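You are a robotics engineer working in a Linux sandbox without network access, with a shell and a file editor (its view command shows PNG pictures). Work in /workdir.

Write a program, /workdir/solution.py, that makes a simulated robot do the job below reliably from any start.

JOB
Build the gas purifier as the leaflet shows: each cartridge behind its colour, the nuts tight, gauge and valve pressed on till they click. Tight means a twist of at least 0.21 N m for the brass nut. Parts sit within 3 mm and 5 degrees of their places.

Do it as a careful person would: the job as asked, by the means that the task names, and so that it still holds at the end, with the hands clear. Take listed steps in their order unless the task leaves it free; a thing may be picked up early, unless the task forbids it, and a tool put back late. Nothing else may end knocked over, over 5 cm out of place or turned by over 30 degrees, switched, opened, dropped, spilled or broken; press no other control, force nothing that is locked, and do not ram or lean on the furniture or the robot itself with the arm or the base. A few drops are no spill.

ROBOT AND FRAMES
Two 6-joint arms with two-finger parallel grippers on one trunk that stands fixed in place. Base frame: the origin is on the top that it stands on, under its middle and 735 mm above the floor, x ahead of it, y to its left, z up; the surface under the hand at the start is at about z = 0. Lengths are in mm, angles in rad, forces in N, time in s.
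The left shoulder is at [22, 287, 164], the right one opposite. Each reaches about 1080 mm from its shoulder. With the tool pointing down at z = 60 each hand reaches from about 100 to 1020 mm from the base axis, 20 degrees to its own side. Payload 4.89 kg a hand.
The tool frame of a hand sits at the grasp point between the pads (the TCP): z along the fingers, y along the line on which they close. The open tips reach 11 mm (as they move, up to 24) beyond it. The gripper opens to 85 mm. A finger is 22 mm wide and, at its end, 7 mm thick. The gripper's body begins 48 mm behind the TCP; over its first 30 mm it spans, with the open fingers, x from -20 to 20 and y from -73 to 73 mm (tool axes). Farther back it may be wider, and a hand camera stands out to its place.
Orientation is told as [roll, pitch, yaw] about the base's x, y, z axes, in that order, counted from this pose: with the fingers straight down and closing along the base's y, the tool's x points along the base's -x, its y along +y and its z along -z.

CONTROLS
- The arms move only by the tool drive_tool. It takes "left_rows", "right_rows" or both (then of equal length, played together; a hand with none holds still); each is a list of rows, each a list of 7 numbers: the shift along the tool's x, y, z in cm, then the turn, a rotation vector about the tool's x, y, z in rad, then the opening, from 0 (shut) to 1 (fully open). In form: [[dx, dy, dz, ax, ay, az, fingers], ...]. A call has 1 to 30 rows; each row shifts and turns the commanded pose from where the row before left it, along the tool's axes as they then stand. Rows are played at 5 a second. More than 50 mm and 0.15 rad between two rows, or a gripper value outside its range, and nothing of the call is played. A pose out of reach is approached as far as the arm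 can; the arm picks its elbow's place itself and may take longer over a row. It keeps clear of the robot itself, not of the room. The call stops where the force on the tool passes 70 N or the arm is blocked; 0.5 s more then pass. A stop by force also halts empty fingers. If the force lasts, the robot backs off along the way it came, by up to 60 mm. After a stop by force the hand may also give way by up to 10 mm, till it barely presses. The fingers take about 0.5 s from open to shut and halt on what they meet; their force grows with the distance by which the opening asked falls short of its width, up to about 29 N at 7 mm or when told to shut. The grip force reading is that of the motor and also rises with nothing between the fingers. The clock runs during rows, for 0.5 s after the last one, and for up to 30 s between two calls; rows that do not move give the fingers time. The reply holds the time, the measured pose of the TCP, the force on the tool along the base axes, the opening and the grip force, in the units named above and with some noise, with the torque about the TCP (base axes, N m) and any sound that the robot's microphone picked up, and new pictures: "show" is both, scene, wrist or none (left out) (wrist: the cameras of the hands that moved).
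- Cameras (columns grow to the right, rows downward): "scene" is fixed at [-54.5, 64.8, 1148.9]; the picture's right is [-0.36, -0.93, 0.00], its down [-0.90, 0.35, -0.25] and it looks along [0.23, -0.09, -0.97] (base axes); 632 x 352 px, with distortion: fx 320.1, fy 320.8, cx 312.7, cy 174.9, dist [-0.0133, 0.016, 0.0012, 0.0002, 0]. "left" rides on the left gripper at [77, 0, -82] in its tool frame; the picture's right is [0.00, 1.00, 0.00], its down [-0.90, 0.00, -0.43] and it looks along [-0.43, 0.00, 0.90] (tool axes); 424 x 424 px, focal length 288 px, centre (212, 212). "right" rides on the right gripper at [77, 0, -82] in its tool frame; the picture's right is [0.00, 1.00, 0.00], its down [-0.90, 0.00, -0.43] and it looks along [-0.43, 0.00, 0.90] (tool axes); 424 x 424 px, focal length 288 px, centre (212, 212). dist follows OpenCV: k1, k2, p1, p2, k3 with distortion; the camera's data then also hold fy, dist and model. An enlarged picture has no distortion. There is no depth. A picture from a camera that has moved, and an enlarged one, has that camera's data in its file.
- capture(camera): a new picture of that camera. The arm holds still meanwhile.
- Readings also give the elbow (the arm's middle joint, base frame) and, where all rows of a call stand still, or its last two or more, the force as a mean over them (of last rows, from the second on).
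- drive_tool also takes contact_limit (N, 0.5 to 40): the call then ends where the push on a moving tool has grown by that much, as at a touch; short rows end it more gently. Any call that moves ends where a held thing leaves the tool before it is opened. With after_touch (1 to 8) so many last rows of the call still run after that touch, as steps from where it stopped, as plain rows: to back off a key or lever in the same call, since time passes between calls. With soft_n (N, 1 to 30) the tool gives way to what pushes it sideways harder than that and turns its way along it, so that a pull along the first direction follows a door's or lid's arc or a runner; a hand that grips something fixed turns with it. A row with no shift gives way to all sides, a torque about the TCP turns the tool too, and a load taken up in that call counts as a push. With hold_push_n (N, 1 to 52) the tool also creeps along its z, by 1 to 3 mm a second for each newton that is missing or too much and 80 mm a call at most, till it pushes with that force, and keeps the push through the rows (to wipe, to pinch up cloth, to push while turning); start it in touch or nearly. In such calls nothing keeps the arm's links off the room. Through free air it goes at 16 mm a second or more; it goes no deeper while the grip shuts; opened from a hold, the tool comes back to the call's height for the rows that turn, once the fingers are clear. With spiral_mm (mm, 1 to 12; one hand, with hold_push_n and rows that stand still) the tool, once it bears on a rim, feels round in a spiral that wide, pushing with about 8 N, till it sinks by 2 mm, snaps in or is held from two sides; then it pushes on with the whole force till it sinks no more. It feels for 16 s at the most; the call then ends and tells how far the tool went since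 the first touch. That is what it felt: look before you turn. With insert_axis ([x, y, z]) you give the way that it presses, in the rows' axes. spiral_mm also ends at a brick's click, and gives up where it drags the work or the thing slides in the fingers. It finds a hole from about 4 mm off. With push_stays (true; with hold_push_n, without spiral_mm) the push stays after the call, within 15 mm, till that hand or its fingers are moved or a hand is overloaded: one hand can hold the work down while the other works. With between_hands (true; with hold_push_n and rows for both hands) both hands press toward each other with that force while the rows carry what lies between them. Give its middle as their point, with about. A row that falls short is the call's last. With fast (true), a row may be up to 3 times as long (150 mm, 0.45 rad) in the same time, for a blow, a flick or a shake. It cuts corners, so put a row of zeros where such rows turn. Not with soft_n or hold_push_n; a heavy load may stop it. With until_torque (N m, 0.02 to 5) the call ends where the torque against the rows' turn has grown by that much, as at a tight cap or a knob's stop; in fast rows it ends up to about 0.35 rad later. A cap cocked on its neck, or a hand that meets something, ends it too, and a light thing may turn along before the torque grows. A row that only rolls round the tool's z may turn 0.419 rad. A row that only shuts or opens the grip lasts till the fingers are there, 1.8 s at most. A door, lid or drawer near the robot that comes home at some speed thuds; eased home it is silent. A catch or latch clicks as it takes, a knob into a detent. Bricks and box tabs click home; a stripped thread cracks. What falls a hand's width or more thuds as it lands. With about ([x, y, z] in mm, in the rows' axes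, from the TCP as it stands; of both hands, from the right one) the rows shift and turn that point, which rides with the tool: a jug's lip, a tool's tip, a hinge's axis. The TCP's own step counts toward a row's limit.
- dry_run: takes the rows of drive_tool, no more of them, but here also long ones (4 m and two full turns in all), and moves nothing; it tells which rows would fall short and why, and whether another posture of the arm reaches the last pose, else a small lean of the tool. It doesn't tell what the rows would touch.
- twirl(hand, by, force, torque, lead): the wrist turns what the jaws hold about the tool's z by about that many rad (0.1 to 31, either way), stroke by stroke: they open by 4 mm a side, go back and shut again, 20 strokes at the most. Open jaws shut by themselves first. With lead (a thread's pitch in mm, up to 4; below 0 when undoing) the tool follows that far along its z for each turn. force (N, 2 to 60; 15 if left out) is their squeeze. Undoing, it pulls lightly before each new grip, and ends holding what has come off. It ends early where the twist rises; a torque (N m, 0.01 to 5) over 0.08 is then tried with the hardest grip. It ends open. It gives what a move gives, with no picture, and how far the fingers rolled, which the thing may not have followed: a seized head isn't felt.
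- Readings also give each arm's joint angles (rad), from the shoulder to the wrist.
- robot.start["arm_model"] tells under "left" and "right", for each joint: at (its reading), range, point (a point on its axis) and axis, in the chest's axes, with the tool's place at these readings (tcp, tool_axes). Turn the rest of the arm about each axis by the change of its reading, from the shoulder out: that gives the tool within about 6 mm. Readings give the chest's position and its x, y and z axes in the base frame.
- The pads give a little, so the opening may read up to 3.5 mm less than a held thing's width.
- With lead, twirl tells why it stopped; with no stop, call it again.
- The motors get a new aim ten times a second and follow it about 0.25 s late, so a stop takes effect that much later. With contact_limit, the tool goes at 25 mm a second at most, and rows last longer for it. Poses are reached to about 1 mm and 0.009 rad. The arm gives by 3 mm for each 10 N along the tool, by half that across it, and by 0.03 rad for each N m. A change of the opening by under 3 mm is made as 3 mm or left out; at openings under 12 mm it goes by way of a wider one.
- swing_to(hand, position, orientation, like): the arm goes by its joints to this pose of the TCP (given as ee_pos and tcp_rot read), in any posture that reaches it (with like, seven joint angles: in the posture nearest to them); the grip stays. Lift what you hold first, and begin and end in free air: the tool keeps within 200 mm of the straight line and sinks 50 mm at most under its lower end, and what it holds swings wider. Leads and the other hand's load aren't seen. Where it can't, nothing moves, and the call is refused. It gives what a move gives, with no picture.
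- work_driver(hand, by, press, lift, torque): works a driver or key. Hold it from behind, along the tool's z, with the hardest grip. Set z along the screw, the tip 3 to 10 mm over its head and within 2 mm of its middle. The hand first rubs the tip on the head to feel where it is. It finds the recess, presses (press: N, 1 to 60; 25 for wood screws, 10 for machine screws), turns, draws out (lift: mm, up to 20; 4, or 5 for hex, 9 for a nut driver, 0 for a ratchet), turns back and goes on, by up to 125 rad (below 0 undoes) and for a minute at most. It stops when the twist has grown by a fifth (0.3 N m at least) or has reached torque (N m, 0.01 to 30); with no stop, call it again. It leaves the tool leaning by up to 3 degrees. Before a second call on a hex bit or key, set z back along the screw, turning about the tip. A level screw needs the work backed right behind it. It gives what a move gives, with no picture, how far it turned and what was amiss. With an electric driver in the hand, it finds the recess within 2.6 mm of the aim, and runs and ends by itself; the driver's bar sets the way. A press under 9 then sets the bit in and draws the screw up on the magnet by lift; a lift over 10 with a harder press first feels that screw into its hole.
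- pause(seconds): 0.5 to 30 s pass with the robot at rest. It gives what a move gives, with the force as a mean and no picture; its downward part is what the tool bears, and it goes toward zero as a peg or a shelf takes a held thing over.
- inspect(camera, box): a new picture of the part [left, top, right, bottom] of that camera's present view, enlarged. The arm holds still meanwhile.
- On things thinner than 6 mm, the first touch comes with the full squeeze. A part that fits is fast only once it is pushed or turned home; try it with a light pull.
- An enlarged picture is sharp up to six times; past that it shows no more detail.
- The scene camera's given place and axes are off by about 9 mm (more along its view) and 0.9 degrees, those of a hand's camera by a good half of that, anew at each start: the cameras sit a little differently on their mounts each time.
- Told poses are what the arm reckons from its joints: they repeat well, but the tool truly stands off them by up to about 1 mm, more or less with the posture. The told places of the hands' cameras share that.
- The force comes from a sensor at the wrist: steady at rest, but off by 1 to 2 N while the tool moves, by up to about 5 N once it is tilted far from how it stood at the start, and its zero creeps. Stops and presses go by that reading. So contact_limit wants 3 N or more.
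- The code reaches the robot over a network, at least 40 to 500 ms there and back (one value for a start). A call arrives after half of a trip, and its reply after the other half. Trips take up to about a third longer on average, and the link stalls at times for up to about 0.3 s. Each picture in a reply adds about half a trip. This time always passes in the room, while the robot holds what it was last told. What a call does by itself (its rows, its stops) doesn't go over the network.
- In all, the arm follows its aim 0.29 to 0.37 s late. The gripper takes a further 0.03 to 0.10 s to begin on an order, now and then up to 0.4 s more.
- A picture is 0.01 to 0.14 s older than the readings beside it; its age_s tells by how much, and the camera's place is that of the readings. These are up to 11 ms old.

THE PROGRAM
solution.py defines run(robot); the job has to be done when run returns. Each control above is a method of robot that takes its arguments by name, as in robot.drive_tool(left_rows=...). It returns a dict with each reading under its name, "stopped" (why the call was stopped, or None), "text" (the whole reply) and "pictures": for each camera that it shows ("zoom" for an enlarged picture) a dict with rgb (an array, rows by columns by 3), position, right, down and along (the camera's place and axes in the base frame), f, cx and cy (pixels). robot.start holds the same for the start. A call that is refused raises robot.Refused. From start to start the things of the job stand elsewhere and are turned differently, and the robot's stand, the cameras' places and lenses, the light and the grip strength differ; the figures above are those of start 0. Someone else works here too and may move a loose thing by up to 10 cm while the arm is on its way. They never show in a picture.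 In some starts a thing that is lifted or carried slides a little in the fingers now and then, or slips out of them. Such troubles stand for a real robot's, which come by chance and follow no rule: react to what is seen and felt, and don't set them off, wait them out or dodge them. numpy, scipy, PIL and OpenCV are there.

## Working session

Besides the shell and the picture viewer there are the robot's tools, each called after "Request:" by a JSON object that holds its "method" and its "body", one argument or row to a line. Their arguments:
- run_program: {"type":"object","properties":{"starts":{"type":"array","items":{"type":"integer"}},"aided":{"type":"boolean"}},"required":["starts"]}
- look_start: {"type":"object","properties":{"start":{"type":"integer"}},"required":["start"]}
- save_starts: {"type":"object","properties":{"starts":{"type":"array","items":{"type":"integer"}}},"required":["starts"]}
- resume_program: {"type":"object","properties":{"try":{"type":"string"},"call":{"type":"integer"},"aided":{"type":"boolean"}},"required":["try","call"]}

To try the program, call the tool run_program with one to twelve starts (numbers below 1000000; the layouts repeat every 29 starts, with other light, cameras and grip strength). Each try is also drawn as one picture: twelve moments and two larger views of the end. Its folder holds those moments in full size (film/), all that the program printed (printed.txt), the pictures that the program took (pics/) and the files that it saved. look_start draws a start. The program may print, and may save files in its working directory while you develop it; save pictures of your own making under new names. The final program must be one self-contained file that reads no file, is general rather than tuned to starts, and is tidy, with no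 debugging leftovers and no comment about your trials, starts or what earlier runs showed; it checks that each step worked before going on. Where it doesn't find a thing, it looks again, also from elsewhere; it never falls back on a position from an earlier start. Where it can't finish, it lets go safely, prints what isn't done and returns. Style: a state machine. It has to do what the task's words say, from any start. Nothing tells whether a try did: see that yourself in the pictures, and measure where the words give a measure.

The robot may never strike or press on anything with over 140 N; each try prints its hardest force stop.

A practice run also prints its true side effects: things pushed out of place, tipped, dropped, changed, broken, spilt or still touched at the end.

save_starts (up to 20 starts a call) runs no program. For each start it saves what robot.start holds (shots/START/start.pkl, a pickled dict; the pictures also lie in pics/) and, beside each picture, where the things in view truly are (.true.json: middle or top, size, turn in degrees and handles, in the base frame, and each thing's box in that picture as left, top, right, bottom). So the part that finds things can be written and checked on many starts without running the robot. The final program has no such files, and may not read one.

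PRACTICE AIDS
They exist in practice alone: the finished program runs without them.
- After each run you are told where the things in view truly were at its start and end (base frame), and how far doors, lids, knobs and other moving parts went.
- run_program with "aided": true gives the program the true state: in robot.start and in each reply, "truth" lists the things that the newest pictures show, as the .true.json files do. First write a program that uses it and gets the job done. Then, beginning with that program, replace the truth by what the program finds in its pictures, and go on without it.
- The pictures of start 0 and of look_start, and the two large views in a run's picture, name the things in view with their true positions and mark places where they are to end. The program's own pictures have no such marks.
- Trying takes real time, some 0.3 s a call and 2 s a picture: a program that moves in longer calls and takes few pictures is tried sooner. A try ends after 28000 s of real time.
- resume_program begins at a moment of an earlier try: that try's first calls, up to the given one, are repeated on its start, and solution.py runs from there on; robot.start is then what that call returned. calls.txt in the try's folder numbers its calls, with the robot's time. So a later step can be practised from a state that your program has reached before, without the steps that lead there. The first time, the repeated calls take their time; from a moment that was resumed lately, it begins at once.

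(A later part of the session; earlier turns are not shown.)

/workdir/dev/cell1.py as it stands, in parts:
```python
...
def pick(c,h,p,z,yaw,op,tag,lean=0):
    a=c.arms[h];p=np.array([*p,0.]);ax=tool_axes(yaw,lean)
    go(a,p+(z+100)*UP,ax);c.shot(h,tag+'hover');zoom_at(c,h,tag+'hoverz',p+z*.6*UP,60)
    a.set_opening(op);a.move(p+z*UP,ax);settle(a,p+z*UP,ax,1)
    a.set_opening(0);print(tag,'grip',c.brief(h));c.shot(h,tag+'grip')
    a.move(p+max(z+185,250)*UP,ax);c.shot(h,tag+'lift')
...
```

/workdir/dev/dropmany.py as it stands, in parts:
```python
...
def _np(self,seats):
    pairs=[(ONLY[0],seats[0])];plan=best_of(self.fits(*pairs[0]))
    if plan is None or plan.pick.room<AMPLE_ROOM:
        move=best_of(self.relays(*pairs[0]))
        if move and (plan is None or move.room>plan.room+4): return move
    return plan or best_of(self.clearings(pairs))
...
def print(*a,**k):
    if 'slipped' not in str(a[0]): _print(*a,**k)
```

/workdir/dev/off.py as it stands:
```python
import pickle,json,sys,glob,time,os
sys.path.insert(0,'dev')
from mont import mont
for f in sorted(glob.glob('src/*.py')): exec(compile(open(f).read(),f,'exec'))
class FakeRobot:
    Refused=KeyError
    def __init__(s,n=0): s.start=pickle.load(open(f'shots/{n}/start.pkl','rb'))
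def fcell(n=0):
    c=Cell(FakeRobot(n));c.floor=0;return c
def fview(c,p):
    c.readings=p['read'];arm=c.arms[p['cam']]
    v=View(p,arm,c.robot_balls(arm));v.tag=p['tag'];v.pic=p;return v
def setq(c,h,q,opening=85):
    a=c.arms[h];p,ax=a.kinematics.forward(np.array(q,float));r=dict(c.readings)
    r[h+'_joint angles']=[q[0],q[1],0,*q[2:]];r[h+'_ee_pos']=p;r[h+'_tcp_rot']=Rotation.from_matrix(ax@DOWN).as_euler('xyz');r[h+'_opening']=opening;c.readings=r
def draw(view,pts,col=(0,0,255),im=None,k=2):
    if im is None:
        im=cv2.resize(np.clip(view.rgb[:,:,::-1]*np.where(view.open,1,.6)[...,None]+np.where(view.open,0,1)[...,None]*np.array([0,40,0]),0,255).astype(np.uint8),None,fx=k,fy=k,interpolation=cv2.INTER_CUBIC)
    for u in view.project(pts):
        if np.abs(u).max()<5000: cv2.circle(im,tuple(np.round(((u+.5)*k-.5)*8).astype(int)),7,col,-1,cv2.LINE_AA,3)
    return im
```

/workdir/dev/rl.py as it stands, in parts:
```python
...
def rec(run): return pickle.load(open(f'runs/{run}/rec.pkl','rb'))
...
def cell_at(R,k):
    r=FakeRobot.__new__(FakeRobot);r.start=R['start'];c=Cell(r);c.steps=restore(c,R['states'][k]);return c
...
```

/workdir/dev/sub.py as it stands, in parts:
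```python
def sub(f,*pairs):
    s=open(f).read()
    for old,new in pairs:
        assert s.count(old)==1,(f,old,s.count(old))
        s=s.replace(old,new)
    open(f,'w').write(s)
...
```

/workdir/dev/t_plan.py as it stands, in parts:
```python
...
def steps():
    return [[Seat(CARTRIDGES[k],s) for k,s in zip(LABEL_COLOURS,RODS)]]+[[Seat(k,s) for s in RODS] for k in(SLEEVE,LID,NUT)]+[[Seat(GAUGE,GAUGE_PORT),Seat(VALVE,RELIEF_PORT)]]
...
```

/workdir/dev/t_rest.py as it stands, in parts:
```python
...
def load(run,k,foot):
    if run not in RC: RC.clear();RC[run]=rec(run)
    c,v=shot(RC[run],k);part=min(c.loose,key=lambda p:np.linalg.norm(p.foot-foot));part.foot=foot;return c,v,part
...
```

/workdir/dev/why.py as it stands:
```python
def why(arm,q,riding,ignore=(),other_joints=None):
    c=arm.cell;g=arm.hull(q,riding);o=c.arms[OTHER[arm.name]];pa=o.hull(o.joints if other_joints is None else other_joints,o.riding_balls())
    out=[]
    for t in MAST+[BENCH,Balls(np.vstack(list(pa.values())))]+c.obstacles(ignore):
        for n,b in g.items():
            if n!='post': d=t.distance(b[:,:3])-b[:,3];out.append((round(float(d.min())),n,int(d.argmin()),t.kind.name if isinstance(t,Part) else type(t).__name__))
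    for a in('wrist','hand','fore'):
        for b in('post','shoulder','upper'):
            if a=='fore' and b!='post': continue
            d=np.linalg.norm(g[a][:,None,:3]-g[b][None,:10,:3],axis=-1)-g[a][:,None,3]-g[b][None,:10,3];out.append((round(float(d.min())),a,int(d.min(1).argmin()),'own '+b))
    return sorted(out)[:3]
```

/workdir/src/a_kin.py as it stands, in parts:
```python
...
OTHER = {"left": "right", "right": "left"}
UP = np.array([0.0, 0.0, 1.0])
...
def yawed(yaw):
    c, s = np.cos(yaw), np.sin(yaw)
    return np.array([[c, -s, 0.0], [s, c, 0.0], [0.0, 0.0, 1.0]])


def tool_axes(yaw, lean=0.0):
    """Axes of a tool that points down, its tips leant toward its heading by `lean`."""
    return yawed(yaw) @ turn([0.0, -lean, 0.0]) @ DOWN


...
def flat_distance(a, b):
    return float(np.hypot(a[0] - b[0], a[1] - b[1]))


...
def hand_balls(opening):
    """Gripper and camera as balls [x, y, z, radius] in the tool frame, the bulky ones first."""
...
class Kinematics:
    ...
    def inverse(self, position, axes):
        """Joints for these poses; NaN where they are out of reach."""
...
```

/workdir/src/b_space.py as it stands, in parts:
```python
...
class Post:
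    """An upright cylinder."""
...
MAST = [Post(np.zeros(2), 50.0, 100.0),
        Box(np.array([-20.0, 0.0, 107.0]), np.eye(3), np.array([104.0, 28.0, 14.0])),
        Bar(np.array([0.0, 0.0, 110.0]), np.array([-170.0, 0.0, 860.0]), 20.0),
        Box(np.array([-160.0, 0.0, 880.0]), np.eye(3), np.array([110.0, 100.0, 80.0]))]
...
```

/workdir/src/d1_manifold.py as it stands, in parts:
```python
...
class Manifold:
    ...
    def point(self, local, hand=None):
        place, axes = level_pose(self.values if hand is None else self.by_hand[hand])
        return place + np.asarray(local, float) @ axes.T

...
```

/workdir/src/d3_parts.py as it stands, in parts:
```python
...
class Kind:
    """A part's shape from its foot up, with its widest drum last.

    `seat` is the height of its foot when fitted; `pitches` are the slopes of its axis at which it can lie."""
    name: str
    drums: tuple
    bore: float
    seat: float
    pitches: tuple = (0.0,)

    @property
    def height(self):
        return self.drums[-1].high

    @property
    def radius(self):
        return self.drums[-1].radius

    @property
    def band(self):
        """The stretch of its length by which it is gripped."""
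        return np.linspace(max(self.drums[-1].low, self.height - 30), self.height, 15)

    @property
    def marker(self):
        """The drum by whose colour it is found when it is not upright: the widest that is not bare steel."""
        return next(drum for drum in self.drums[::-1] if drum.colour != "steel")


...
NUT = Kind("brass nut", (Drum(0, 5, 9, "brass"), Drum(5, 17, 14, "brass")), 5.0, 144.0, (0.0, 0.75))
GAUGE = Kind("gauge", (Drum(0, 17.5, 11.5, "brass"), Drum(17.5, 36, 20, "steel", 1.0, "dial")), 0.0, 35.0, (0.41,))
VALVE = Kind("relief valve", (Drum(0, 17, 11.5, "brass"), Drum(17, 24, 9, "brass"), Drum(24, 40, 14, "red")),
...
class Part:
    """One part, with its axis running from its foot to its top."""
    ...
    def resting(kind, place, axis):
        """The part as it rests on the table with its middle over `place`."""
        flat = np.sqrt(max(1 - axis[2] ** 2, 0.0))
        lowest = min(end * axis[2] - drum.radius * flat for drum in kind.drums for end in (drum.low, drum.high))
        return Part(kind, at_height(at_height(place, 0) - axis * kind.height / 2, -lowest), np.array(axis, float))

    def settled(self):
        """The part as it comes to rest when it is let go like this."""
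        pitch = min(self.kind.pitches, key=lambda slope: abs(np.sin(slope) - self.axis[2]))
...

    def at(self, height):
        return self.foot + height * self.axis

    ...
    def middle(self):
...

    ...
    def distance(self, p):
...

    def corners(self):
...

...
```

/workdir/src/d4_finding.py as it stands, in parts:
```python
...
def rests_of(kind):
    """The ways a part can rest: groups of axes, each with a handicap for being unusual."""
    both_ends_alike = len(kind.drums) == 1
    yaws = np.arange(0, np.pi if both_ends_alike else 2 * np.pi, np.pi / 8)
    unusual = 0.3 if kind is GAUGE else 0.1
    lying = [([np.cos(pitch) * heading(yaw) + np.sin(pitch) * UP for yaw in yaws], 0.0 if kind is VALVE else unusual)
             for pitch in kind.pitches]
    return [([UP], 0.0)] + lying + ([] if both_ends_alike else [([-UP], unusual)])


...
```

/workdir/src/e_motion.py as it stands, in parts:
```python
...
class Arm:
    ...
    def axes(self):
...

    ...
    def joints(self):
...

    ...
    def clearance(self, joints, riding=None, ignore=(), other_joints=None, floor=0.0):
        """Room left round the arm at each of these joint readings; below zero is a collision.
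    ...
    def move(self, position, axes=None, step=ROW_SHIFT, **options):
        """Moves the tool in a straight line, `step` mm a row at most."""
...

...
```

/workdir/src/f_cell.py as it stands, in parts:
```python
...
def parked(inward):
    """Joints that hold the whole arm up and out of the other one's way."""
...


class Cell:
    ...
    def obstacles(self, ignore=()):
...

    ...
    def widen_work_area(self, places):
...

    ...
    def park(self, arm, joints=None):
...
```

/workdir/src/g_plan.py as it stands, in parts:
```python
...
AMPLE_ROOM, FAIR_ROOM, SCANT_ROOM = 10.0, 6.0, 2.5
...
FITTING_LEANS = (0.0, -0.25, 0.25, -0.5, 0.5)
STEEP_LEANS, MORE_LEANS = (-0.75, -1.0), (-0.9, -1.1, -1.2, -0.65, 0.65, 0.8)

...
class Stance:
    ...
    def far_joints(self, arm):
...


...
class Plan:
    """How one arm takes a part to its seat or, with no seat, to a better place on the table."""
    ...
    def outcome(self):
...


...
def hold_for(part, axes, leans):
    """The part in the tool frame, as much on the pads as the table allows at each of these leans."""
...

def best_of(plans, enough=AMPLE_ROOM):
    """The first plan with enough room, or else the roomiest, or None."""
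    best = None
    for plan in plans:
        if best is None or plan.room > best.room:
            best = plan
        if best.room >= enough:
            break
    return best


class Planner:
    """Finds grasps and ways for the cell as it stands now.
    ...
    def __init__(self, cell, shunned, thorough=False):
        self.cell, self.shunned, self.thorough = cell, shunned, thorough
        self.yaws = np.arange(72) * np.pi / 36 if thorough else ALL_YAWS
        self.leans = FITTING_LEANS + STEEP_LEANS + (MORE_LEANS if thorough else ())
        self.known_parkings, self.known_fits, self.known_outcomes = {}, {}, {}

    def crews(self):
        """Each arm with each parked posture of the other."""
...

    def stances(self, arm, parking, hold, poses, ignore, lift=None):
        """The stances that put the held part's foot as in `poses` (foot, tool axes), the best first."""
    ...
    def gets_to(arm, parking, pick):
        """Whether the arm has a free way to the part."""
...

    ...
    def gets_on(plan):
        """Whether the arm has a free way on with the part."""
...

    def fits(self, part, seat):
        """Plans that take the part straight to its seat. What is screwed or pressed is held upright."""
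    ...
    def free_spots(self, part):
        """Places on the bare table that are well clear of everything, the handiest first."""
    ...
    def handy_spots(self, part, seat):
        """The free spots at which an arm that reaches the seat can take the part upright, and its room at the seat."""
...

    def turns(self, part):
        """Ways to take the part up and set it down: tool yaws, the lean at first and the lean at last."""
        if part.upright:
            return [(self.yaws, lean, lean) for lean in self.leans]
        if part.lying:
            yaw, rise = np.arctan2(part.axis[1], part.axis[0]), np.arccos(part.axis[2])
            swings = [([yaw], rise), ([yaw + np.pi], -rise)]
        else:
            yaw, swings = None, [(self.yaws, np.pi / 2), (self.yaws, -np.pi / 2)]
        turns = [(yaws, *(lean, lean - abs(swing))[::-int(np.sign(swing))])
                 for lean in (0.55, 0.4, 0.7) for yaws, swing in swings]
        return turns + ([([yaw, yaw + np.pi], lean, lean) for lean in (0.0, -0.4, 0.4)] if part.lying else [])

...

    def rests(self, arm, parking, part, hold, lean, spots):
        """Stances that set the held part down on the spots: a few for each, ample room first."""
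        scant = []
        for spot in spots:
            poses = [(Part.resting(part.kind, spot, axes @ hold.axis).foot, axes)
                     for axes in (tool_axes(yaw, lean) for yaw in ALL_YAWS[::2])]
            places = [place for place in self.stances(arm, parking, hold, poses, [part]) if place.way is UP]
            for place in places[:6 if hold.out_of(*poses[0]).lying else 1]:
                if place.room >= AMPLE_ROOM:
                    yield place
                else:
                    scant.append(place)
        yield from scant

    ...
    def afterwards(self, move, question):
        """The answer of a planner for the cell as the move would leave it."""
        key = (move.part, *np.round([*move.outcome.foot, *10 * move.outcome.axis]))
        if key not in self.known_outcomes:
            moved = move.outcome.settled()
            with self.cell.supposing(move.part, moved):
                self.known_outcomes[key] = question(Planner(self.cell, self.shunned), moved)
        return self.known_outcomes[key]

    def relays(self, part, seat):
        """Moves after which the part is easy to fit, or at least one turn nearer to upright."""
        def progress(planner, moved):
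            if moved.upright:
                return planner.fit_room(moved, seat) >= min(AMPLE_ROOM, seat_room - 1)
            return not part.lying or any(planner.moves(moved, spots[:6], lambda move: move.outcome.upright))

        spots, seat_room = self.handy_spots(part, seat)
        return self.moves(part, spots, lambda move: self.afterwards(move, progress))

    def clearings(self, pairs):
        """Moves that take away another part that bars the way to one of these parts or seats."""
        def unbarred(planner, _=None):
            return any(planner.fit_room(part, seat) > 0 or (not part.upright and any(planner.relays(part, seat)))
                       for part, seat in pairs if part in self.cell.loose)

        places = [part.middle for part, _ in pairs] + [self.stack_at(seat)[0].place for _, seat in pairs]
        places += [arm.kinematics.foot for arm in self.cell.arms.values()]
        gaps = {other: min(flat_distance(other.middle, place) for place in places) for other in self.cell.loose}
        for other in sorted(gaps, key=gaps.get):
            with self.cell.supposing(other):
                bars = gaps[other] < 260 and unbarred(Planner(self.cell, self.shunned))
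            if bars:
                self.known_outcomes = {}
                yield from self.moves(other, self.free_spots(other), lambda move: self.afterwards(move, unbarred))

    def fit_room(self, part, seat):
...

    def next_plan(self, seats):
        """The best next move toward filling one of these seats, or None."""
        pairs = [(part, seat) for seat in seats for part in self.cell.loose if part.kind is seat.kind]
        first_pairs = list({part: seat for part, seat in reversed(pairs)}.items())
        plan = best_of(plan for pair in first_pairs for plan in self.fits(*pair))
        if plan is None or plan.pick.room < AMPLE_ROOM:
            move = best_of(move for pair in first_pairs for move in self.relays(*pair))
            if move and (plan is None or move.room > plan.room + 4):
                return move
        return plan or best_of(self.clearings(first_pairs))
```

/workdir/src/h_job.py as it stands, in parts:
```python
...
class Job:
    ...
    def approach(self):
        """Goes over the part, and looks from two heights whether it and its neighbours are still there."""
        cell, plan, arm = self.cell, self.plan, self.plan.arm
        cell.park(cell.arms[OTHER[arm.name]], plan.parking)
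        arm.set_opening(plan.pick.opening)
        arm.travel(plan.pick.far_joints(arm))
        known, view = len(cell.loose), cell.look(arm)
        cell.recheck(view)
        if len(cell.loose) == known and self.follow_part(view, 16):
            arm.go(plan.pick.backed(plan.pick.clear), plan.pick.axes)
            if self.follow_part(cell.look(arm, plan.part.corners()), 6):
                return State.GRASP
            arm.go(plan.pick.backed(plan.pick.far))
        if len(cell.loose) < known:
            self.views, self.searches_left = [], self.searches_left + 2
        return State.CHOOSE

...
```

```bash
cd /workdir && cat dev/sub.py && cp -r src /tmp/src_bak_1 && cat > /tmp/p.py <<'EOF'
import sys;sys.path.insert(0,'dev')
from sub import *
sub('src/d3_parts.py','35.0, (0.41,))','35.0,\n             (0.0, 0.41))')
sub('src/d3_parts.py','''    @property
    def band(self):''','''    @property
    def ends_alike(self):
        return len(self.drums) == 1

    @property
    def band(self):''')
sub('src/d3_parts.py','''    def at(self, height):
''','''    def reversed(self):
        return Part(self.kind, self.at(self.kind.height), -self.axis)

    def at(self, height):
''')
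sub('src/d4_finding.py','''    both_ends_alike = len(kind.drums) == 1
    yaws = np.arange(0, np.pi if both_ends_alike else''','''    yaws = np.arange(0, np.pi if kind.ends_alike else''')
sub('src/d4_finding.py','([] if both_ends_alike else','([] if kind.ends_alike else')
s=open('src/g_plan.py').read()
a=s.index('    def turns(self, part):');b=s.index('    def rests(self, arm')
s=s[:a]+'''    def rightings(self, part):
        """Ways to turn the part toward upright: the part from the end it is taken by, tool yaws, and two leans."""
        swings = []
        for taken in either_end(part):
            yaw, rise = np.arctan2(taken.axis[1], taken.axis[0]), np.arccos(taken.axis[2])
            swings += ([(taken, [yaw], rise), (taken, [yaw + np.pi], -rise)] if part.lying
                       else [(taken, self.yaws, np.pi / 2), (taken, self.yaws, -np.pi / 2)])
        return [(taken, yaws, *(lean, lean - abs(swing))[::-int(np.sign(swing))])
                for lean in (0.55, 0.4, 0.7) for taken, yaws, swing in swings]

    def shifts(self, part):
        """Ways to move the part as it rests, told like the rightings."""
        if not part.lying:
            return [(part, self.yaws, lean, lean) for lean in self.leans]
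        yaw = np.arctan2(part.axis[1], part.axis[0])
        return [(taken, [way], lean, lean) for lean in LYING_LEANS for taken in either_end(part)
                for way in (yaw, yaw + np.pi)]

    def moves(self, part, ways, spots, helps):
        """Plans that take the part in one of these ways and set it down on one of the spots so that it `helps`."""
        for taken, yaws, lean, last_lean in ways if spots else ():
            hold = hold_for(taken, tool_axes(yaws[0], lean), [lean, last_lean])
            for arm, parking in self.crews() if hold else ():
                poses = [(taken.foot, tool_axes(yaw, lean)) for yaw in yaws]
                picks = [pick for pick in self.stances(arm, parking, hold, poses, [part])[:3]
                         if self.gets_to(arm, parking, pick)]
                plans = (Plan(arm, parking, part, hold, picks[0], place)
                         for place in self.rests(arm, parking, part, hold, last_lean, spots)) if picks else ()
                yield from islice((plan for plan in islice(plans, 24) if helps(plan) and self.gets_on(plan)), 1)

'''+s[b:]
a=s.index('    def relays(self, part, seat):');b=s.index('        places = [part.middle for part, _ in pairs]')
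s=s[:a]+'''    def relay(self, part, seat):
        """A move after which the part is easy to fit, or nearer to upright, or easier to set upright; or None."""
        def fits_next(planner, moved):
            return not moved.upright or planner.fit_room(moved, seat) >= min(AMPLE_ROOM, seat_room - 1)

        def rights_next(planner, moved):
            return any(move.room >= better for move in planner.moves(moved, planner.rightings(moved), spots[:6], bool))

        spots, seat_room = self.handy_spots(part, seat)
        ways = self.shifts(part) if part.upright else self.rightings(part)
        direct = best_of(self.moves(part, ways, spots, lambda move: self.afterwards(move, fits_next)))
        if part.upright or (direct and direct.room >= FAIR_ROOM):
            return direct
        better = direct.room + 4 if direct else 0.0
        shift = best_of(self.moves(part, self.shifts(part), spots, lambda move: self.afterwards(move, rights_next)))
        return shift if shift and shift.room >= better else direct

    def clearings(self, pairs):
        """Moves that take away another part that bars the way to one of these parts or seats."""
        def unbarred(planner, _=None):
            return any(planner.fit_room(part, seat) > 0 or (not part.upright and planner.relay(part, seat))
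                       for part, seat in pairs if part in self.cell.loose)

'''+s[b:]
s=s.replace('''                self.known_outcomes = {}
                yield from self.moves(other, self.free_spots(other), lambda move: self.afterwards(move, unbarred))''','''                yield from self.moves(other, self.shifts(other), self.free_spots(other),
                                      lambda move: self.afterwards(move, unbarred))''')
s=s.replace("key = (move.part, *np.round(","key = (move.part, question, *np.round(")
s=s.replace("best_of(move for pair in first_pairs for move in self.relays(*pair))","best_of(filter(None, (self.relay(*pair) for pair in first_pairs)))")
s=s.replace('''def best_of(plans''','''def either_end(part):
    return [part, part.reversed()] if part.lying and part.kind.ends_alike else [part]


def best_of(plans''')
s=s.replace("STEEP_LEANS, MORE_LEANS =","LYING_LEANS = (0.0, -0.4, 0.4, -0.8)\nSTEEP_LEANS, MORE_LEANS =")
open('src/g_plan.py','w').write(s)
sub('src/h_job.py','''        cell, plan, arm = self.cell, self.plan, self.plan.arm
        cell.park(cell.arms[OTHER[arm.name]], plan.parking)
''','''        cell, plan, arm = self.cell, self.plan, self.plan.arm
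        taken = max(either_end(plan.part), key=lambda part: part.axis @ plan.pick.axes @ plan.hold.axis)
        plan.part.foot, plan.part.axis = taken.foot, taken.axis
        cell.park(cell.arms[OTHER[arm.name]], plan.parking)
''')
sub('dev/dropmany.py','move=best_of(self.relays(*pairs[0]))','move=self.relay(*pairs[0])')
EOF
python3 /tmp/p.py && cat > dev/t_relay.py <<'EOF'
"""python dev/t_relay.py RUN STATE x y : plans on until the part near (x,y) can be fitted"""
exec(open('dev/rl.py').read())
def chain(c,part,seat,sh=[],most=5,quiet=False):
    out=[]
    for n in range(most):
        t=time.time()
        for th in (0,1):
            P=Planner(c,sh,th);keep=c.loose
            pairs=[(part,seat)];p=best_of(P.fits(part,seat))
            if p is None or p.pick.room<AMPLE_ROOM:
                m=P.relay(part,seat)
                if m and (p is None or m.room>p.room+4): p=m
            p=p or best_of(P.clearings(pairs))
            if th==0 or (p and (plan is None or p.room>plan.room)): plan=p
            if plan and plan.room>=FAIR_ROOM: break
        if plan is None: return out+[f'NONE {time.time()-t:.0f}s'],False
        if plan.seat: return out+[f'fit r{plan.room:.0f} {time.time()-t:.0f}s'],True
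        new=plan.outcome.settled();c.loose=[q for q in c.loose if q is not plan.part]+[new]
        out.append(f"{'' if plan.part is part else 'CLEAR '}{plan.arm.name[0]} r{plan.room:.0f} {new.middle[:2].round().tolist()} z{new.axis[2]:.1f} {time.time()-t:.0f}s")
        if plan.part is part: part=new
        setq(c,plan.arm.name,plan.place.far_joints(plan.arm));setq(c,OTHER[plan.arm.name],plan.parking)
    return out+['LOOP'],False
if __name__=='__main__':
    R=rec(sys.argv[1]);c=cell_at(R,int(sys.argv[2]))
    part=min(c.loose,key=lambda p:flat_distance(p.foot,[float(sys.argv[3]),float(sys.argv[4])]))
    seat=next(s for st in c.steps for s in st if s.kind is part.kind);print(part.kind.name,chain(c,part,seat))
EOF
for a in "032_start5 67 420 24" "032_start5 83 48 306" "032_start12 10 150 -149" "032_start12 28 32 -76" "032_start12 62 426 -408" "032_start14 19 154 -168" "032_start14 29 360 -320" "032_start14 52 149 336" "032_start14 63 470 -439"; do python3 dev/t_relay.py $a 2>&1 | cut -c1-220; done
```

```text
def sub(f,*pairs):
    s=open(f).read()
    for old,new in pairs:
        assert s.count(old)==1,(f,old,s.count(old))
        s=s.replace(old,new)
    open(f,'w').write(s)
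def between(f,a,b,new):
    s=open(f).read();assert s.count(a)==1,(f,a,s.count(a));i=s.index(a);j=s.index(b,i+1) if b else len(s)
    open(f,'w').write(s[:i]+new+s[j:])
python3.13: can't open file '/workdir/dev/t_relay.py': [Errno 2] No such file or directory
python3.13: can't open file '/workdir/dev/t_relay.py': [Errno 2] No such file or directory
python3.13: can't open file '/workdir/dev/t_relay.py': [Errno 2] No such file or directory
python3.13: can't open file '/workdir/dev/t_relay.py': [Errno 2] No such file or directory
python3.13: can't open file '/workdir/dev/t_relay.py': [Errno 2] No such file or directory
python3.13: can't open file '/workdir/dev/t_relay.py': [Errno 2] No such file or directory
python3.13: can't open file '/workdir/dev/t_relay.py': [Errno 2] No such file or directory
python3.13: can't open file '/workdir/dev/t_relay.py': [Errno 2] No such file or directory
python3.13: can't open file '/workdir/dev/t_relay.py': [Errno 2] No such file or directoryTraceback (most recent call last):
  File "/tmp/p.py", line 3, in <module>
    sub('src/d3_parts.py','35.0, (0.41,))','35.0,\n             (0.0, 0.41))')
    ~~~^^^^^^^^^^^^^^^^^^^^^^^^^^^^^^^^^^^^^^^^^^^^^^^^^^^^^^^^^^^^^^^^^^^^^^^
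  File "/workdir/dev/sub.py", line 3, in sub
    for old,new in pairs:
        ^^^^^^^
ValueError: too many values to unpack (expected 2)
```

```bash
cd /workdir && cat >> dev/sub.py <<'EOF'
_sub=sub
def sub(f,*a): _sub(f,*([a] if isinstance(a[0],str) else a))
EOF
python3 /tmp/p.py && cat > dev/t_relay.py <<'EOF'
"""python dev/t_relay.py RUN STATE x y : plans on until the part near (x,y) can be fitted"""
exec(open('dev/rl.py').read())
def chain(c,part,seat,sh=[],most=5,quiet=False):
    out=[]
    for n in range(most):
        t=time.time()
        for th in (0,1):
            P=Planner(c,sh,th);keep=c.loose
            pairs=[(part,seat)];p=best_of(P.fits(part,seat))
            if p is None or p.pick.room<AMPLE_ROOM:
                m=P.relay(part,seat)
                if m and (p is None or m.room>p.room+4): p=m
            p=p or best_of(P.clearings(pairs))
            if th==0 or (p and (plan is None or p.room>plan.room)): plan=p
            if plan and plan.room>=FAIR_ROOM: break
        if plan is None: return out+[f'NONE {time.time()-t:.0f}s'],False
        if plan.seat: return out+[f'fit r{plan.room:.0f} {time.time()-t:.0f}s'],True
        new=plan.outcome.settled();c.loose=[q for q in c.loose if q is not plan.part]+[new]
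        out.append(f"{'' if plan.part is part else 'CLEAR '}{plan.arm.name[0]} r{plan.room:.0f} {new.middle[:2].round().tolist()} z{new.axis[2]:.1f} {time.time()-t:.0f}s")
        if plan.part is part: part=new
        setq(c,plan.arm.name,plan.place.far_joints(plan.arm));setq(c,OTHER[plan.arm.name],plan.parking)
    return out+['LOOP'],False
if sys.argv[0].endswith('t_relay.py'):
    R=rec(sys.argv[1]);c=cell_at(R,int(sys.argv[2]))
    part=min(c.loose,key=lambda p:flat_distance(p.foot,[float(sys.argv[3]),float(sys.argv[4])]))
    seat=next(s for st in c.steps for s in st if s.kind is part.kind);print(part.kind.name,chain(c,part,seat))
EOF
for a in "032_start5 67 420 24" "032_start5 83 48 306" "032_start12 10 150 -149" "032_start12 28 32 -76" "032_start12 62 426 -408" "032_start14 19 154 -168" "032_start14 29 360 -320" "032_start14 52 149 336" "032_start14 63 470 -439"; do python3 dev/t_relay.py $a 2>&1 | tail -1| cut -c1-220; done
```

```text
oxygen cartridge (['r r15 [120.0, -80.0] z1.0 4s', 'fit r35 0s'], True)
drying cartridge (['NONE 36s'], False)
sleeve (['r r11 [140.0, -40.0] z0.0 4s', 'r r11 [140.0, -40.0] z1.0 2s', 'fit r26 0s'], True)
sleeve (['CLEAR r r17 [120.0, 100.0] z0.0 10s', 'r r8 [140.0, -40.0] z1.0 2s', 'fit r36 0s'], True)
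brass nut (['r r19 [340.0, -500.0] z-1.0 2s', 'r r26 [340.0, -500.0] z0.0 1s', 'r r40 [340.0, -500.0] z0.0 2s', 'r r19 [340.0, -500.0] z1.0 1s', 'fit r40 0s'], True)
gauge (['r r28 [140.0, -160.0] z0.4 9s', 'r r11 [140.0, -160.0] z1.0 2s', 'fit r25 0s'], True)
relief valve (['r r40 [380.0, -320.0] z0.1 4s', 'r r18 [380.0, -320.0] z1.0 1s', 'fit r30 0s'], True)
sleeve (['r r3 [320.0, 240.0] z0.0 7s', 'r r21 [340.0, 180.0] z1.0 2s', 'fit r26 0s'], True)
lid (['r r40 [480.0, -440.0] z0.0 6s', 'r r20 [480.0, -440.0] z1.0 1s', 'fit r40 0s'], True)
```

```bash
cd /workdir && cat > dev/b_drop.py <<'EOF'
"""offline benchmark of planning after a drop: python dev/b_drop.py seed count"""
exec(open('dev/t_relay.py').read())
runs=[d[5:] for d in sorted(glob.glob('runs/02[68]_*')+glob.glob('runs/03[01]_*')) if os.path.exists(d+'/rec.pkl') and not d.endswith('start23')]
def case(seed):
    g=np.random.default_rng(seed);run=runs[g.integers(len(runs))];R=rec(run)
    ks=[k for k,s in enumerate(R['states']) if s['steps'] and len(s['loose'])+len(s['fitted'])==14 and s['loose']]
    k=ks[g.integers(len(ks))];c=cell_at(R,k)
    seats=next(filter(None,([s for s in st if not s.done] for st in c.steps)));seat=seats[g.integers(len(seats))]
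    part=next(p for p in c.loose if p.kind is seat.kind);c.loose.remove(part)
    things=c.obstacles()[:-1]+MAST[:1]+[Post(a.kinematics.foot,78.,100.) for a in c.arms.values()]
    def gap(p): 
        pts=np.vstack([p.corners(),p.corners()[:16]/2+p.corners()[16:]/2,p.middle]);return min(t.distance(pts).min() for t in things)
    while True:
        u=g.random()**2;pl=part.middle*(1-u)+u*c.manifold.point([*seat.spot,0])+g.normal(0,35,3)
        groups=rests_of(part.kind);axes=groups[1][0] if part.kind.ends_alike and g.random()<.85 else groups[g.integers(len(groups))][0]
        ax=yawed(g.uniform(0,6.3))@axes[0];p=Part.resting(part.kind,pl,ax)
        if gap(p)>0.5: break
    if p.lying and abs(ax[2])<.01:
        way=np.cross(ax,UP)*g.choice([-1,1])
        for _ in range(int(g.exponential(60)/2)):
            q=Part(p.kind,p.foot+2*way,ax)
            if gap(q)<0.5: break
            p=q
    c.loose.append(p);c.widen_work_area([p.middle]);return run,k,c,p,seat,gap(p)
if sys.argv[0].endswith('b_drop.py'):
  for seed in (range(int(sys.argv[1]),int(sys.argv[1])+int(sys.argv[2])) if len(sys.argv)==3 else map(int,sys.argv[2:])):
    run,k,c,p,seat,gp=case(seed);out,ok=chain(c,p,seat)
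    print(seed,'OK ' if ok else 'BAD',run,k,p.kind.name.split()[-1],p.middle[:2].round().tolist(),p.axis.round(1).tolist(),f'gap{gp:.0f}',out,flush=True)
EOF
export OMP_NUM_THREADS=1 OPENBLAS_NUM_THREADS=1; (python3 dev/b_drop.py 0 90 > /tmp/bd0.txt 2>&1 &); (python3 dev/b_drop.py 1000 90 > /tmp/bd1.txt 2>&1 &); ls runs/024_start23 shots/23 shots/23/pics | head -40; cat runs/024_start23/printed.txt | head -20
```

```text
runs/024_start23:
calls.txt
film
film.png
log.txt
pics
printed.txt
rec.pkl
solution.py

shots/23:
pics
start.pkl

shots/23/pics:
000_left.json
000_left.png
000_left.true.json
000_right.json
000_right.png
000_right.true.json
000_scene.json
000_scene.png
000_scene.true.json
carry: the sleeve slipped out of the fingers
Not done: sleeve, lid, lid, lid, brass nut, brass nut, brass nut, relief valve, gauge.
```

Request:
{"method": "look_start", "body": {
  "start": 23
}}

```text
t: 0.0
left_ee_pos: [367.3, 300.7, 384.9]
left_tcp_rot: [-0.002, 0.0, 0.0]
left_force: [0.0, 0.0, 0.0]
left_wrist_torque: [0.0, 0.0, 0.0]
left_opening: 85.3
left_finger_force: 0.0
left_joint angles: [-0.049, -0.445, 0.0, 1.812, 1.367, 1.569, -0.049]
left_elbow: [-122.0, 404.0, 548.0]
right_ee_pos: [555.7, -78.5, 339.9]
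right_tcp_rot: [0.002, 0.0, 0.0]
right_force: [0.0, 0.0, 0.0]
right_wrist_torque: [0.0, 0.0, 0.0]
right_opening: 85.3
right_finger_force: 0.1
right_joint angles: [0.379, 0.225, 0.0, 1.337, 1.56, 1.569, 0.379]
right_elbow: [145.0, -379.1, 578.0]
chest position: [-0.1, 0.1, 164.0]
chest axes: [[1.0, -0.0002, 0.0], [0.0002, 1.0, 0.0], [0.0, 0.0, 1.0]]
pictures: runs/033_start23/pics/000_scene.png, runs/033_start23/pics/000_right.png, runs/033_start23/pics/000_left.png
```

View /workdir/runs/033_start23/pics/000_scene.png

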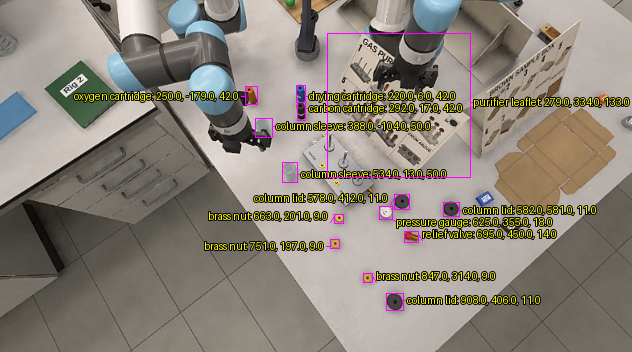

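```bash
cd /workdir && python3 - <<'EOF'
import json
for t in json.load(open('shots/23/pics/000_scene.true.json')): print({k:v for k,v in t.items() if k not in('box',)})
EOF
grep -v "measure_\|feel" runs/024_start23/log.txt | cut -c1-260 | head -12;  grep "choose>APP\|TROUBLE" runs/024_start23/log.txt | cut -c1-200
```

```text
0 t0 s0 survey>CHOOSE cpu40 views 13 man [470.39, 193.25, 2.36] boards [([343.0, 263.0], 2.49)] sleeve[533.3, 13.3, 0.0] lid[576.5, 411.0, 0.0] carbon[292.0, 17.0, 0.0] oxygen[249.0, -178.5, 0.0] lid[905.8, 405.8, 0.0] nut[662.6, 201.4, 0.0] nut[750.6, 197.4, 
28 t37 s13 choose>CALIBRATE cpu0 
28 t37 s13 calibrate>CHOOSE cpu25 views [3, 16] [[471.17, 193.593, 2.356, -0.857], [471.057, 193.629, 2.356, -0.91]] ['blue', 'orange', 'black']
46 t122 s21 choose>APPROACH cpu1 #1 carbon[292.0, 17.0, 0.0] right park -0.05 pick z[0.0, 0.0, -1.0] r31/30 -> (0.0, -80.0)
46 t122 s21 approach>GRASP cpu0 carbon[292.1, 16.7, 0.0]
51 t136 s23 grasp>CARRY cpu0 carbon[0.2, 0.0, 76.9][0.002, -0.0, -1.0] open 29.6
57 t145 s24 carry>ALIGN cpu1 carbon[0.2, 0.0, 76.9][0.002, 0.0, -1.0] open 29.6
59 t148 s25 align>LOWER cpu0 
63 t152 s25 lower>RELEASE cpu0 carbon[527.2, 250.3, 38.2] F[0.9, 0.7, 1.1]
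66 t161 s26 release>VERIFY cpu0 
68 t164 s26 verify>CHOOSE cpu0 
70 t165 s27 choose>APPROACH cpu1 #2 oxygen[249.0, -178.5, 0.0] right park -0.06 pick z[0.0, 0.0, -1.0] r65/30 -> (0.0, 0.0)
46 t122 s21 choose>APPROACH cpu1 #1 carbon[292.0, 17.0, 0.0] right park -0.05 pick z[0.0, 0.0, -1.0] r31/30 -> (0.0, -80.0)
70 t165 s27 choose>APPROACH cpu1 #2 oxygen[249.0, -178.5, 0.0] right park -0.06 pick z[0.0, 0.0, -1.0] r65/30 -> (0.0, 0.0)
95 t201 s33 choose>APPROACH cpu1 #3 drying[220.0, 6.5, 0.0] right park -0.05 pick z[0.0, 0.0, -1.0] r67/54 -> (0.0, 80.0)
120 t235 s39 choose>APPROACH cpu1 #4 sleeve[367.3, -251.2, 0.0] right park -0.05 pick z[0.0, 0.0, -1.0] r68/57 -> (0.0, 80.0)
134 t252 carry TROUBLE the sleeve slipped out of the fingers
172 t346 s58 choose>APPROACH cpu1 #21 sleeve[388.3, -102.3, 0.0] right park -0.06 pick z[0.0, 0.0, -1.0] r110/17 -> (0.0, 80.0)
201 t389 s66 choose>APPROACH cpu1 #24 sleeve[533.3, 13.3, 0.0] right park -0.06 pick z[0.0, 0.0, -1.0] r57/33 -> (0.0, 0.0)Traceback (most recent call last):
  File "<stdin>", line 2, in <module>
AttributeError: 'str' object has no attribute 'items'
```

```bash
cd /workdir && cat > /tmp/t23.py <<'EOF'
exec(open('dev/t_relay.py').read());exec(open('dev/why.py').read())
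R=rec('024_start23');c=cell_at(R,1)
print([(b.place.round(),round(b.yaw,2),{k:v for k,v in vars(b).items() if k not in('place','yaw')}) for b in c.boards],[a.kinematics.foot for a in c.arms.values()])
for st in c.steps:
    for seat in st:
        res=[]
        for part in [p for p in c.loose if p.kind is seat.kind]:
            p=best_of(Planner(c,[],True).fits(part,seat));res.append((part,p))
        print(seat.kind.name,c.manifold.point([*seat.spot,0]).round()[:2],[(q.foot[:2].round().tolist(),q.axis[2].round(1),p and (p.arm.name,round(p.pick.room),round(p.place.room))) for q,p in res])
    for seat in st:
        part=next(p for p in c.loose if p.kind is seat.kind);c.loose.remove(part);c.fitted.append(Part(seat.kind,c.manifold.point([*seat.spot,seat.kind.seat]),UP))
EOF
python3 /tmp/t23.py 2>&1 | cut -c1-250; cat src/d2_boards.py | head -60
```

```text
[(array([343., 263.,   0.]), np.float64(2.49), {'half_width': 214.0})] [array([ 60., 420., 164.]), array([  60., -420.,  164.])]
drying cartridge [415. 137.] [([220.0, 6.0], np.float64(1.0), ('right', 29, 40))]
oxygen cartridge [471. 194.] [([249.0, -178.0], np.float64(1.0), ('right', 40, 30))]
carbon cartridge [528. 250.] [([292.0, 17.0], np.float64(1.0), ('right', 33, 30))]
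sleeve [415. 137.] [([533.0, 13.0], np.float64(1.0), ('right', 40, 40)), ([388.0, -102.0], np.float64(1.0), ('right', 40, 40)), ([367.0, -251.0], np.float64(1.0), ('right', 40, 40))]
sleeve [471. 194.] [([533.0, 13.0], np.float64(1.0), ('right', 40, 35)), ([388.0, -102.0], np.float64(1.0), ('right', 40, 35)), ([367.0, -251.0], np.float64(1.0), ('right', 40, 35))]
sleeve [528. 250.] [([533.0, 13.0], np.float64(1.0), ('right', 40, 35)), ([388.0, -102.0], np.float64(1.0), ('right', 40, 35)), ([367.0, -251.0], np.float64(1.0), ('right', 40, 35))]
lid [415. 137.] [([576.0, 411.0], np.float64(1.0), ('right', 14, 40)), ([906.0, 406.0], np.float64(1.0), None), ([582.0, 580.0], np.float64(1.0), None)]
lid [471. 194.] [([576.0, 411.0], np.float64(1.0), ('right', 14, 32)), ([906.0, 406.0], np.float64(1.0), None), ([582.0, 580.0], np.float64(1.0), None)]
lid [528. 250.] [([576.0, 411.0], np.float64(1.0), ('right', 14, 27)), ([906.0, 406.0], np.float64(1.0), None), ([582.0, 580.0], np.float64(1.0), None)]
brass nut [415. 137.] [([663.0, 201.0], np.float64(1.0), ('right', 25, 40)), ([751.0, 197.0], np.float64(1.0), None), ([847.0, 313.0], np.float64(1.0), None)]
brass nut [471. 194.] [([663.0, 201.0], np.float64(1.0), ('right', 25, 40)), ([751.0, 197.0], np.float64(1.0), None), ([847.0, 313.0], np.float64(1.0), None)]
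brass nut [528. 250.] [([663.0, 201.0], np.float64(1.0), ('right', 25, 40)), ([751.0, 197.0], np.float64(1.0), None), ([847.0, 313.0], np.float64(1.0), None)]
relief valve [545. 177.] [([694.0, 470.0], np.float64(0.1), None)]
gauge [488. 120.] [([624.0, 354.0], np.float64(1.0), None)]


# ---------------------------------------------------------------- leaflets

def features(view):
    if "features" not in view.cache:
        grey = cv2.cvtColor(np.clip(view.tones() * 220, 0, 255).astype(np.uint8), cv2.COLOR_RGB2GRAY)
        keys, descriptors = cv2.SIFT_create(contrastThreshold=0.015, sigma=1.2).detectAndCompute(
            grey, view.open.astype(np.uint8))
        rays = unit(view.rays(np.array([key.pt for key in keys]).reshape(-1, 2) - 0.25))
        view.cache["features"] = rays.astype(np.float32), descriptors
    return view.cache["features"]


def raised_points(views):
    """Points well above the table, triangulated from the features that two views share."""
    points = [np.zeros((0, 3))]
    for k, first in enumerate(views):
        for second in views[:k]:
            base = (second.place - first.place).astype(np.float32)
            (rays_a, marks_a), (rays_b, marks_b) = features(first), features(second)
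            if np.linalg.norm(base) < 60 or min(len(rays_a), len(rays_b)) < 2:
                continue
            cosine = rays_a @ rays_b.T
            sine2 = np.maximum(1 - cosine ** 2, 1e-6)
            depth_a = ((rays_a @ base)[:, None] - cosine * (rays_b @ base)) / sine2
            z = float(first.place[2]) + depth_a * rays_a[:, 2:]
            off_plane = np.abs(unit(np.cross(base, rays_a)).astype(np.float32) @ rays_b.T)
            possible = (off_plane < 0.03) & (sine2 > 0.01) & (depth_a > 80) & (z > -30) & (z < 330)
            unlike = np.sqrt(np.maximum(dot(marks_a, marks_a)[:, None] - 2 * marks_a @ marks_b.T
                                        + dot(marks_b, marks_b), 0))
            unlike = np.where(possible, unlike, 420.0)
            best, next_best = np.partition(unlike, 1, axis=1)[:, :2].T
            match = unlike.argmin(1)
            good = (best < 0.75 * next_best) & (unlike.argmin(0)[match] == np.arange(len(match)))
            points.append(first.place + depth_a[good, match[good]][:, None] * rays_a[good])
    points = np.vstack(points)
    return points[(points[:, 2] > 15) & (np.hypot(points[:, 0], points[:, 1]) < 1400)]


BOARD_WIDTH, BOARD_TOP, BOARD_SLOPE, BOARD_DEPTH = 420.0, 265.0, 0.51, 193.0


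@dataclass(eq=False)
class Board:
    """A standing leaflet: `place` is the middle of its front edge, and it leans back along `yaw`."""
    place: np.ndarray
    yaw: float
    half_width: float

    def distance(self, p):
        x, y, z = np.moveaxis((p - self.place) @ yawed(self.yaw), -1, 0)
        back_slope = (BOARD_DEPTH - BOARD_SLOPE * BOARD_TOP) / BOARD_TOP
        section = np.max([(BOARD_SLOPE * z - x) / np.hypot(1, BOARD_SLOPE), z - BOARD_TOP,
                          (x - BOARD_DEPTH + back_slope * z) / np.hypot(1, back_slope)], 0)
        return corner_distance(section, np.abs(y) - self.half_width)

    def corners(self):
        section = [(0.0, 0.0), (BOARD_SLOPE * BOARD_TOP, BOARD_TOP), (BOARD_DEPTH, 0.0)]
        local = [[x, side * self.half_width, z] for x, z in section for side in (-1, 1)]
```

```bash
cd /workdir && cat > /tmp/t23.py <<'EOF'
exec(open('dev/t_relay.py').read());exec(open('dev/why.py').read())
R=rec('024_start23');c=cell_at(R,1)
for st in c.steps[:2]:
    for seat in st:
        part=next(p for p in c.loose if p.kind is seat.kind);c.loose.remove(part);c.fitted.append(Part(seat.kind,c.manifold.point([*seat.spot,seat.kind.seat]),UP))
L=c.arms['left'];print(L.kinematics.limits.round(2).tolist(),L.joints.round(2))
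for j in np.arange(-.5,.3,.05): print(round(j,2),why(L,parked(j),hand_balls(40))[:1],end=' ')
print()
for part in c.loose:
  print(part.kind.name,part.middle.round())
  for arm in c.arms.values():
    out=[]
    for lean in np.arange(-1.3,.85,.1):
        for yaw in (np.arange(72)*np.pi/36 if part.upright else np.arctan2(part.axis[1],part.axis[0])+np.array([0,np.pi])):
            ax=tool_axes(yaw,lean)
            if yaw==0 or not part.upright: hold=hold_for(part,ax,[lean])
            if not hold: break
            q=arm.kinematics.inverse(part.foot-ax@hold.foot,ax)
            if not np.isnan(q).any(): out.append((q,round(lean,1),round(yaw,2)))
    if out:
        pk=parked(-.05 if arm.name=='right' else 0);rid=hand_balls(2*part.kind.radius+11);r=arm.clearance(np.array([o[0] for o in out]),rid,[part],pk,None);k=r.argmax()
        print('   ',arm.name,len(out),round(r[k]),out[k][1:],out[k][0].round(2),why(arm,out[k][0],rid,[part],pk)[:2])
EOF
python3 /tmp/t23.py 2>&1 | sed 's/np.float64//g' | cut -c1-950; cat /tmp/bd0.txt /tmp/bd1.txt | grep -c OK;  cat /tmp/bd0.txt /tmp/bd1.txt | grep -v OK | cut -c1-200
```

```text
[[-2.97, 2.97], [-1.66, 1.95], [0.03, 2.86], [-1.15, 4.76], [-2.97, 2.97], [-3.05, 3.05]] [-0.05 -0.    0.51  0.5   1.56  0.  ]
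-0.5 [(-49, 'shoulder', 5, 'Board')] -0.45 [(-45, 'shoulder', 5, 'Board')] -0.4 [(-42, 'shoulder', 5, 'Board')] -0.35 [(-37, 'shoulder', 5, 'Board')] -0.3 [(-33, 'shoulder', 5, 'Board')] -0.25 [(-29, 'shoulder', 4, 'Board')] -0.2 [(-24, 'shoulder', 4, 'Board')] -0.15 [(-20, 'shoulder', 4, 'Board')] -0.1 [(-15, 'shoulder', 4, 'Board')] -0.05 [(-10, 'shoulder', 4, 'Board')] -0.0 [(-5, 'shoulder', 4, 'Board')] 0.05 [(1, 'shoulder', 4, 'Board')] 0.1 [(7, 'shoulder', 4, 'Board')] 0.15 [(12, 'shoulder', 4, 'Board')] 0.2 [(18, 'shoulder', 4, 'Board')] 0.25 [(25, 'shoulder', 4, 'Board')] 
lid [576. 411.  10.]
    left 1489 -58 ((-0.8), (4.63)) [ 0.11  0.53  2.06  2.57  2.37 -1.53] [(-23, 'upper', 3, 'Board'), (-16, 'wrist', 12, 'sleeve')]
    right 327 21 ((-0.7), (5.24)) [0.71 1.36 0.35 1.87 0.89 1.81] [(21, 'hand', 8, 'gauge'), (29, 'wrist', 5, 'Post')]
lid [906. 406.  10.]
    left 1051 -248 ((0.7), (0.87)) [0.01 0.96 1.29 2.74 2.09 0.75] [(-74, 'upper', 3, 'Board'), (-4, 'shoulder', 4, 'Board')]
brass nut [663. 201.   8.]
    left 1461 -19 ((-0.4), (3.4)) [ 0.2   0.54  1.95  2.85  1.75 -2.71] [(-19, 'upper', 4, 'Board'), (7, 'wrist', 5, 'Post')]
    right 972 39 ((-0.2), (2.79)) [ 0.69  1.04  0.86  2.    1.74 -2.11] [(39, 'hand', 17, 'Box'), (54, 'hand', 19, 'brass nut')]
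brass nut [751. 197.   8.]
    left 1356 -45 ((-0.7), (3.93)) [ 0.33  0.77  1.63  2.76  2.19 -2.14] [(-45, 'upper', 4, 'Board'), (3, 'fore', 9, 'Post')]
    right 580 40 ((-0.4), (2.53)) [ 0.68  1.3   0.36  1.78  1.95 -1.87] [(49, 'hand', 9, 'brass nut'), (73, 'wrist', 5, 'Post')]
lid [582. 580.  10.]
    left 1491 -183 ((-0.6), (4.8)) [-0.29  0.49  2.06  2.69  2.16 -1.81] [(-41, 'upper', 3, 'Board'), (-32, 'shoulder', 5, 'Board')]
brass nut [847. 313.   8.]
    left 1211 -172 ((-0.8), (4.1)) [ 0.18  0.92  1.4   2.73  2.28 -2.16] [(-64, 'upper', 4, 'Board'), (15, 'shoulder', 4, 'Board')]
    right 10 20 ((-0.9), (4.01)) [0.57 1.48 0.35 2.71 1.33 2.95] [(20, 'wrist', 0, 'Surroundings'), (30, 'fore', 10, 'Surroundings')]
gauge [624. 354.  18.]
    left 1499 -32 ((0.8), (1.31)) [0.2  0.57 1.96 2.59 2.37 1.49] [(-22, 'upper', 4, 'Board'), (-11, 'hand', 2, 'Box')]
    right 415 36 ((0.5), (2.01)) [ 0.67  1.28  0.41  1.82  1.09 -1.3 ] [(36, 'hand', 26, 'lid'), (36, 'hand', 37, 'Box')]
relief valve [694. 450.  14.]
    left 43 -149 ((-0.7), (-1.57)) [ 0.02  0.67  1.7   2.35  2.27 -1.54] [(-45, 'upper', 3, 'Board'), (-2, 'shoulder', 4, 'Board')]
30
21 BAD 028_start11 23 sleeve [186.0, 49.0] [0.1, -1.0, 0.0] gap2 ['NONE 59s']
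Traceback (most recent call last):
  File "/workdir/dev/b_drop.py", line 27, in <module>
    run,k,c,p,seat,gp=case(seed);out,ok=chain(c,p,seat)
                      ~~~~^^^^^^
  File "/workdir/dev/b_drop.py", line 7, in case
    k=ks[g.integers(len(ks))];c=cell_at(R,k)
         ~~~~~~~~~~^^^^^^^^^
  File "numpy/random/_generator.pyx", line 677, in numpy.random._generator.Generator.integers
  File "numpy/random/_bounded_integers.pyx", line 1334, in numpy.random._bounded_integers._rand_int64
ValueError: high <= 0
Traceback (most recent call last):
  File "/workdir/dev/b_drop.py", line 27, in <module>
    run,k,c,p,seat,gp=case(seed);out,ok=chain(c,p,seat)
                      ~~~~^^^^^^
  File "/workdir/dev/b_drop.py", line 7, in case
    k=ks[g.integers(len(ks))];c=cell_at(R,k)
         ~~~~~~~~~~^^^^^^^^^
  File "numpy/random/_generator.pyx", line 677, in numpy.random._generator.Generator.integers
  File "numpy/random/_bounded_integers.pyx", line 1334, in numpy.random._bounded_integers._rand_int64
ValueError: high <= 0
```

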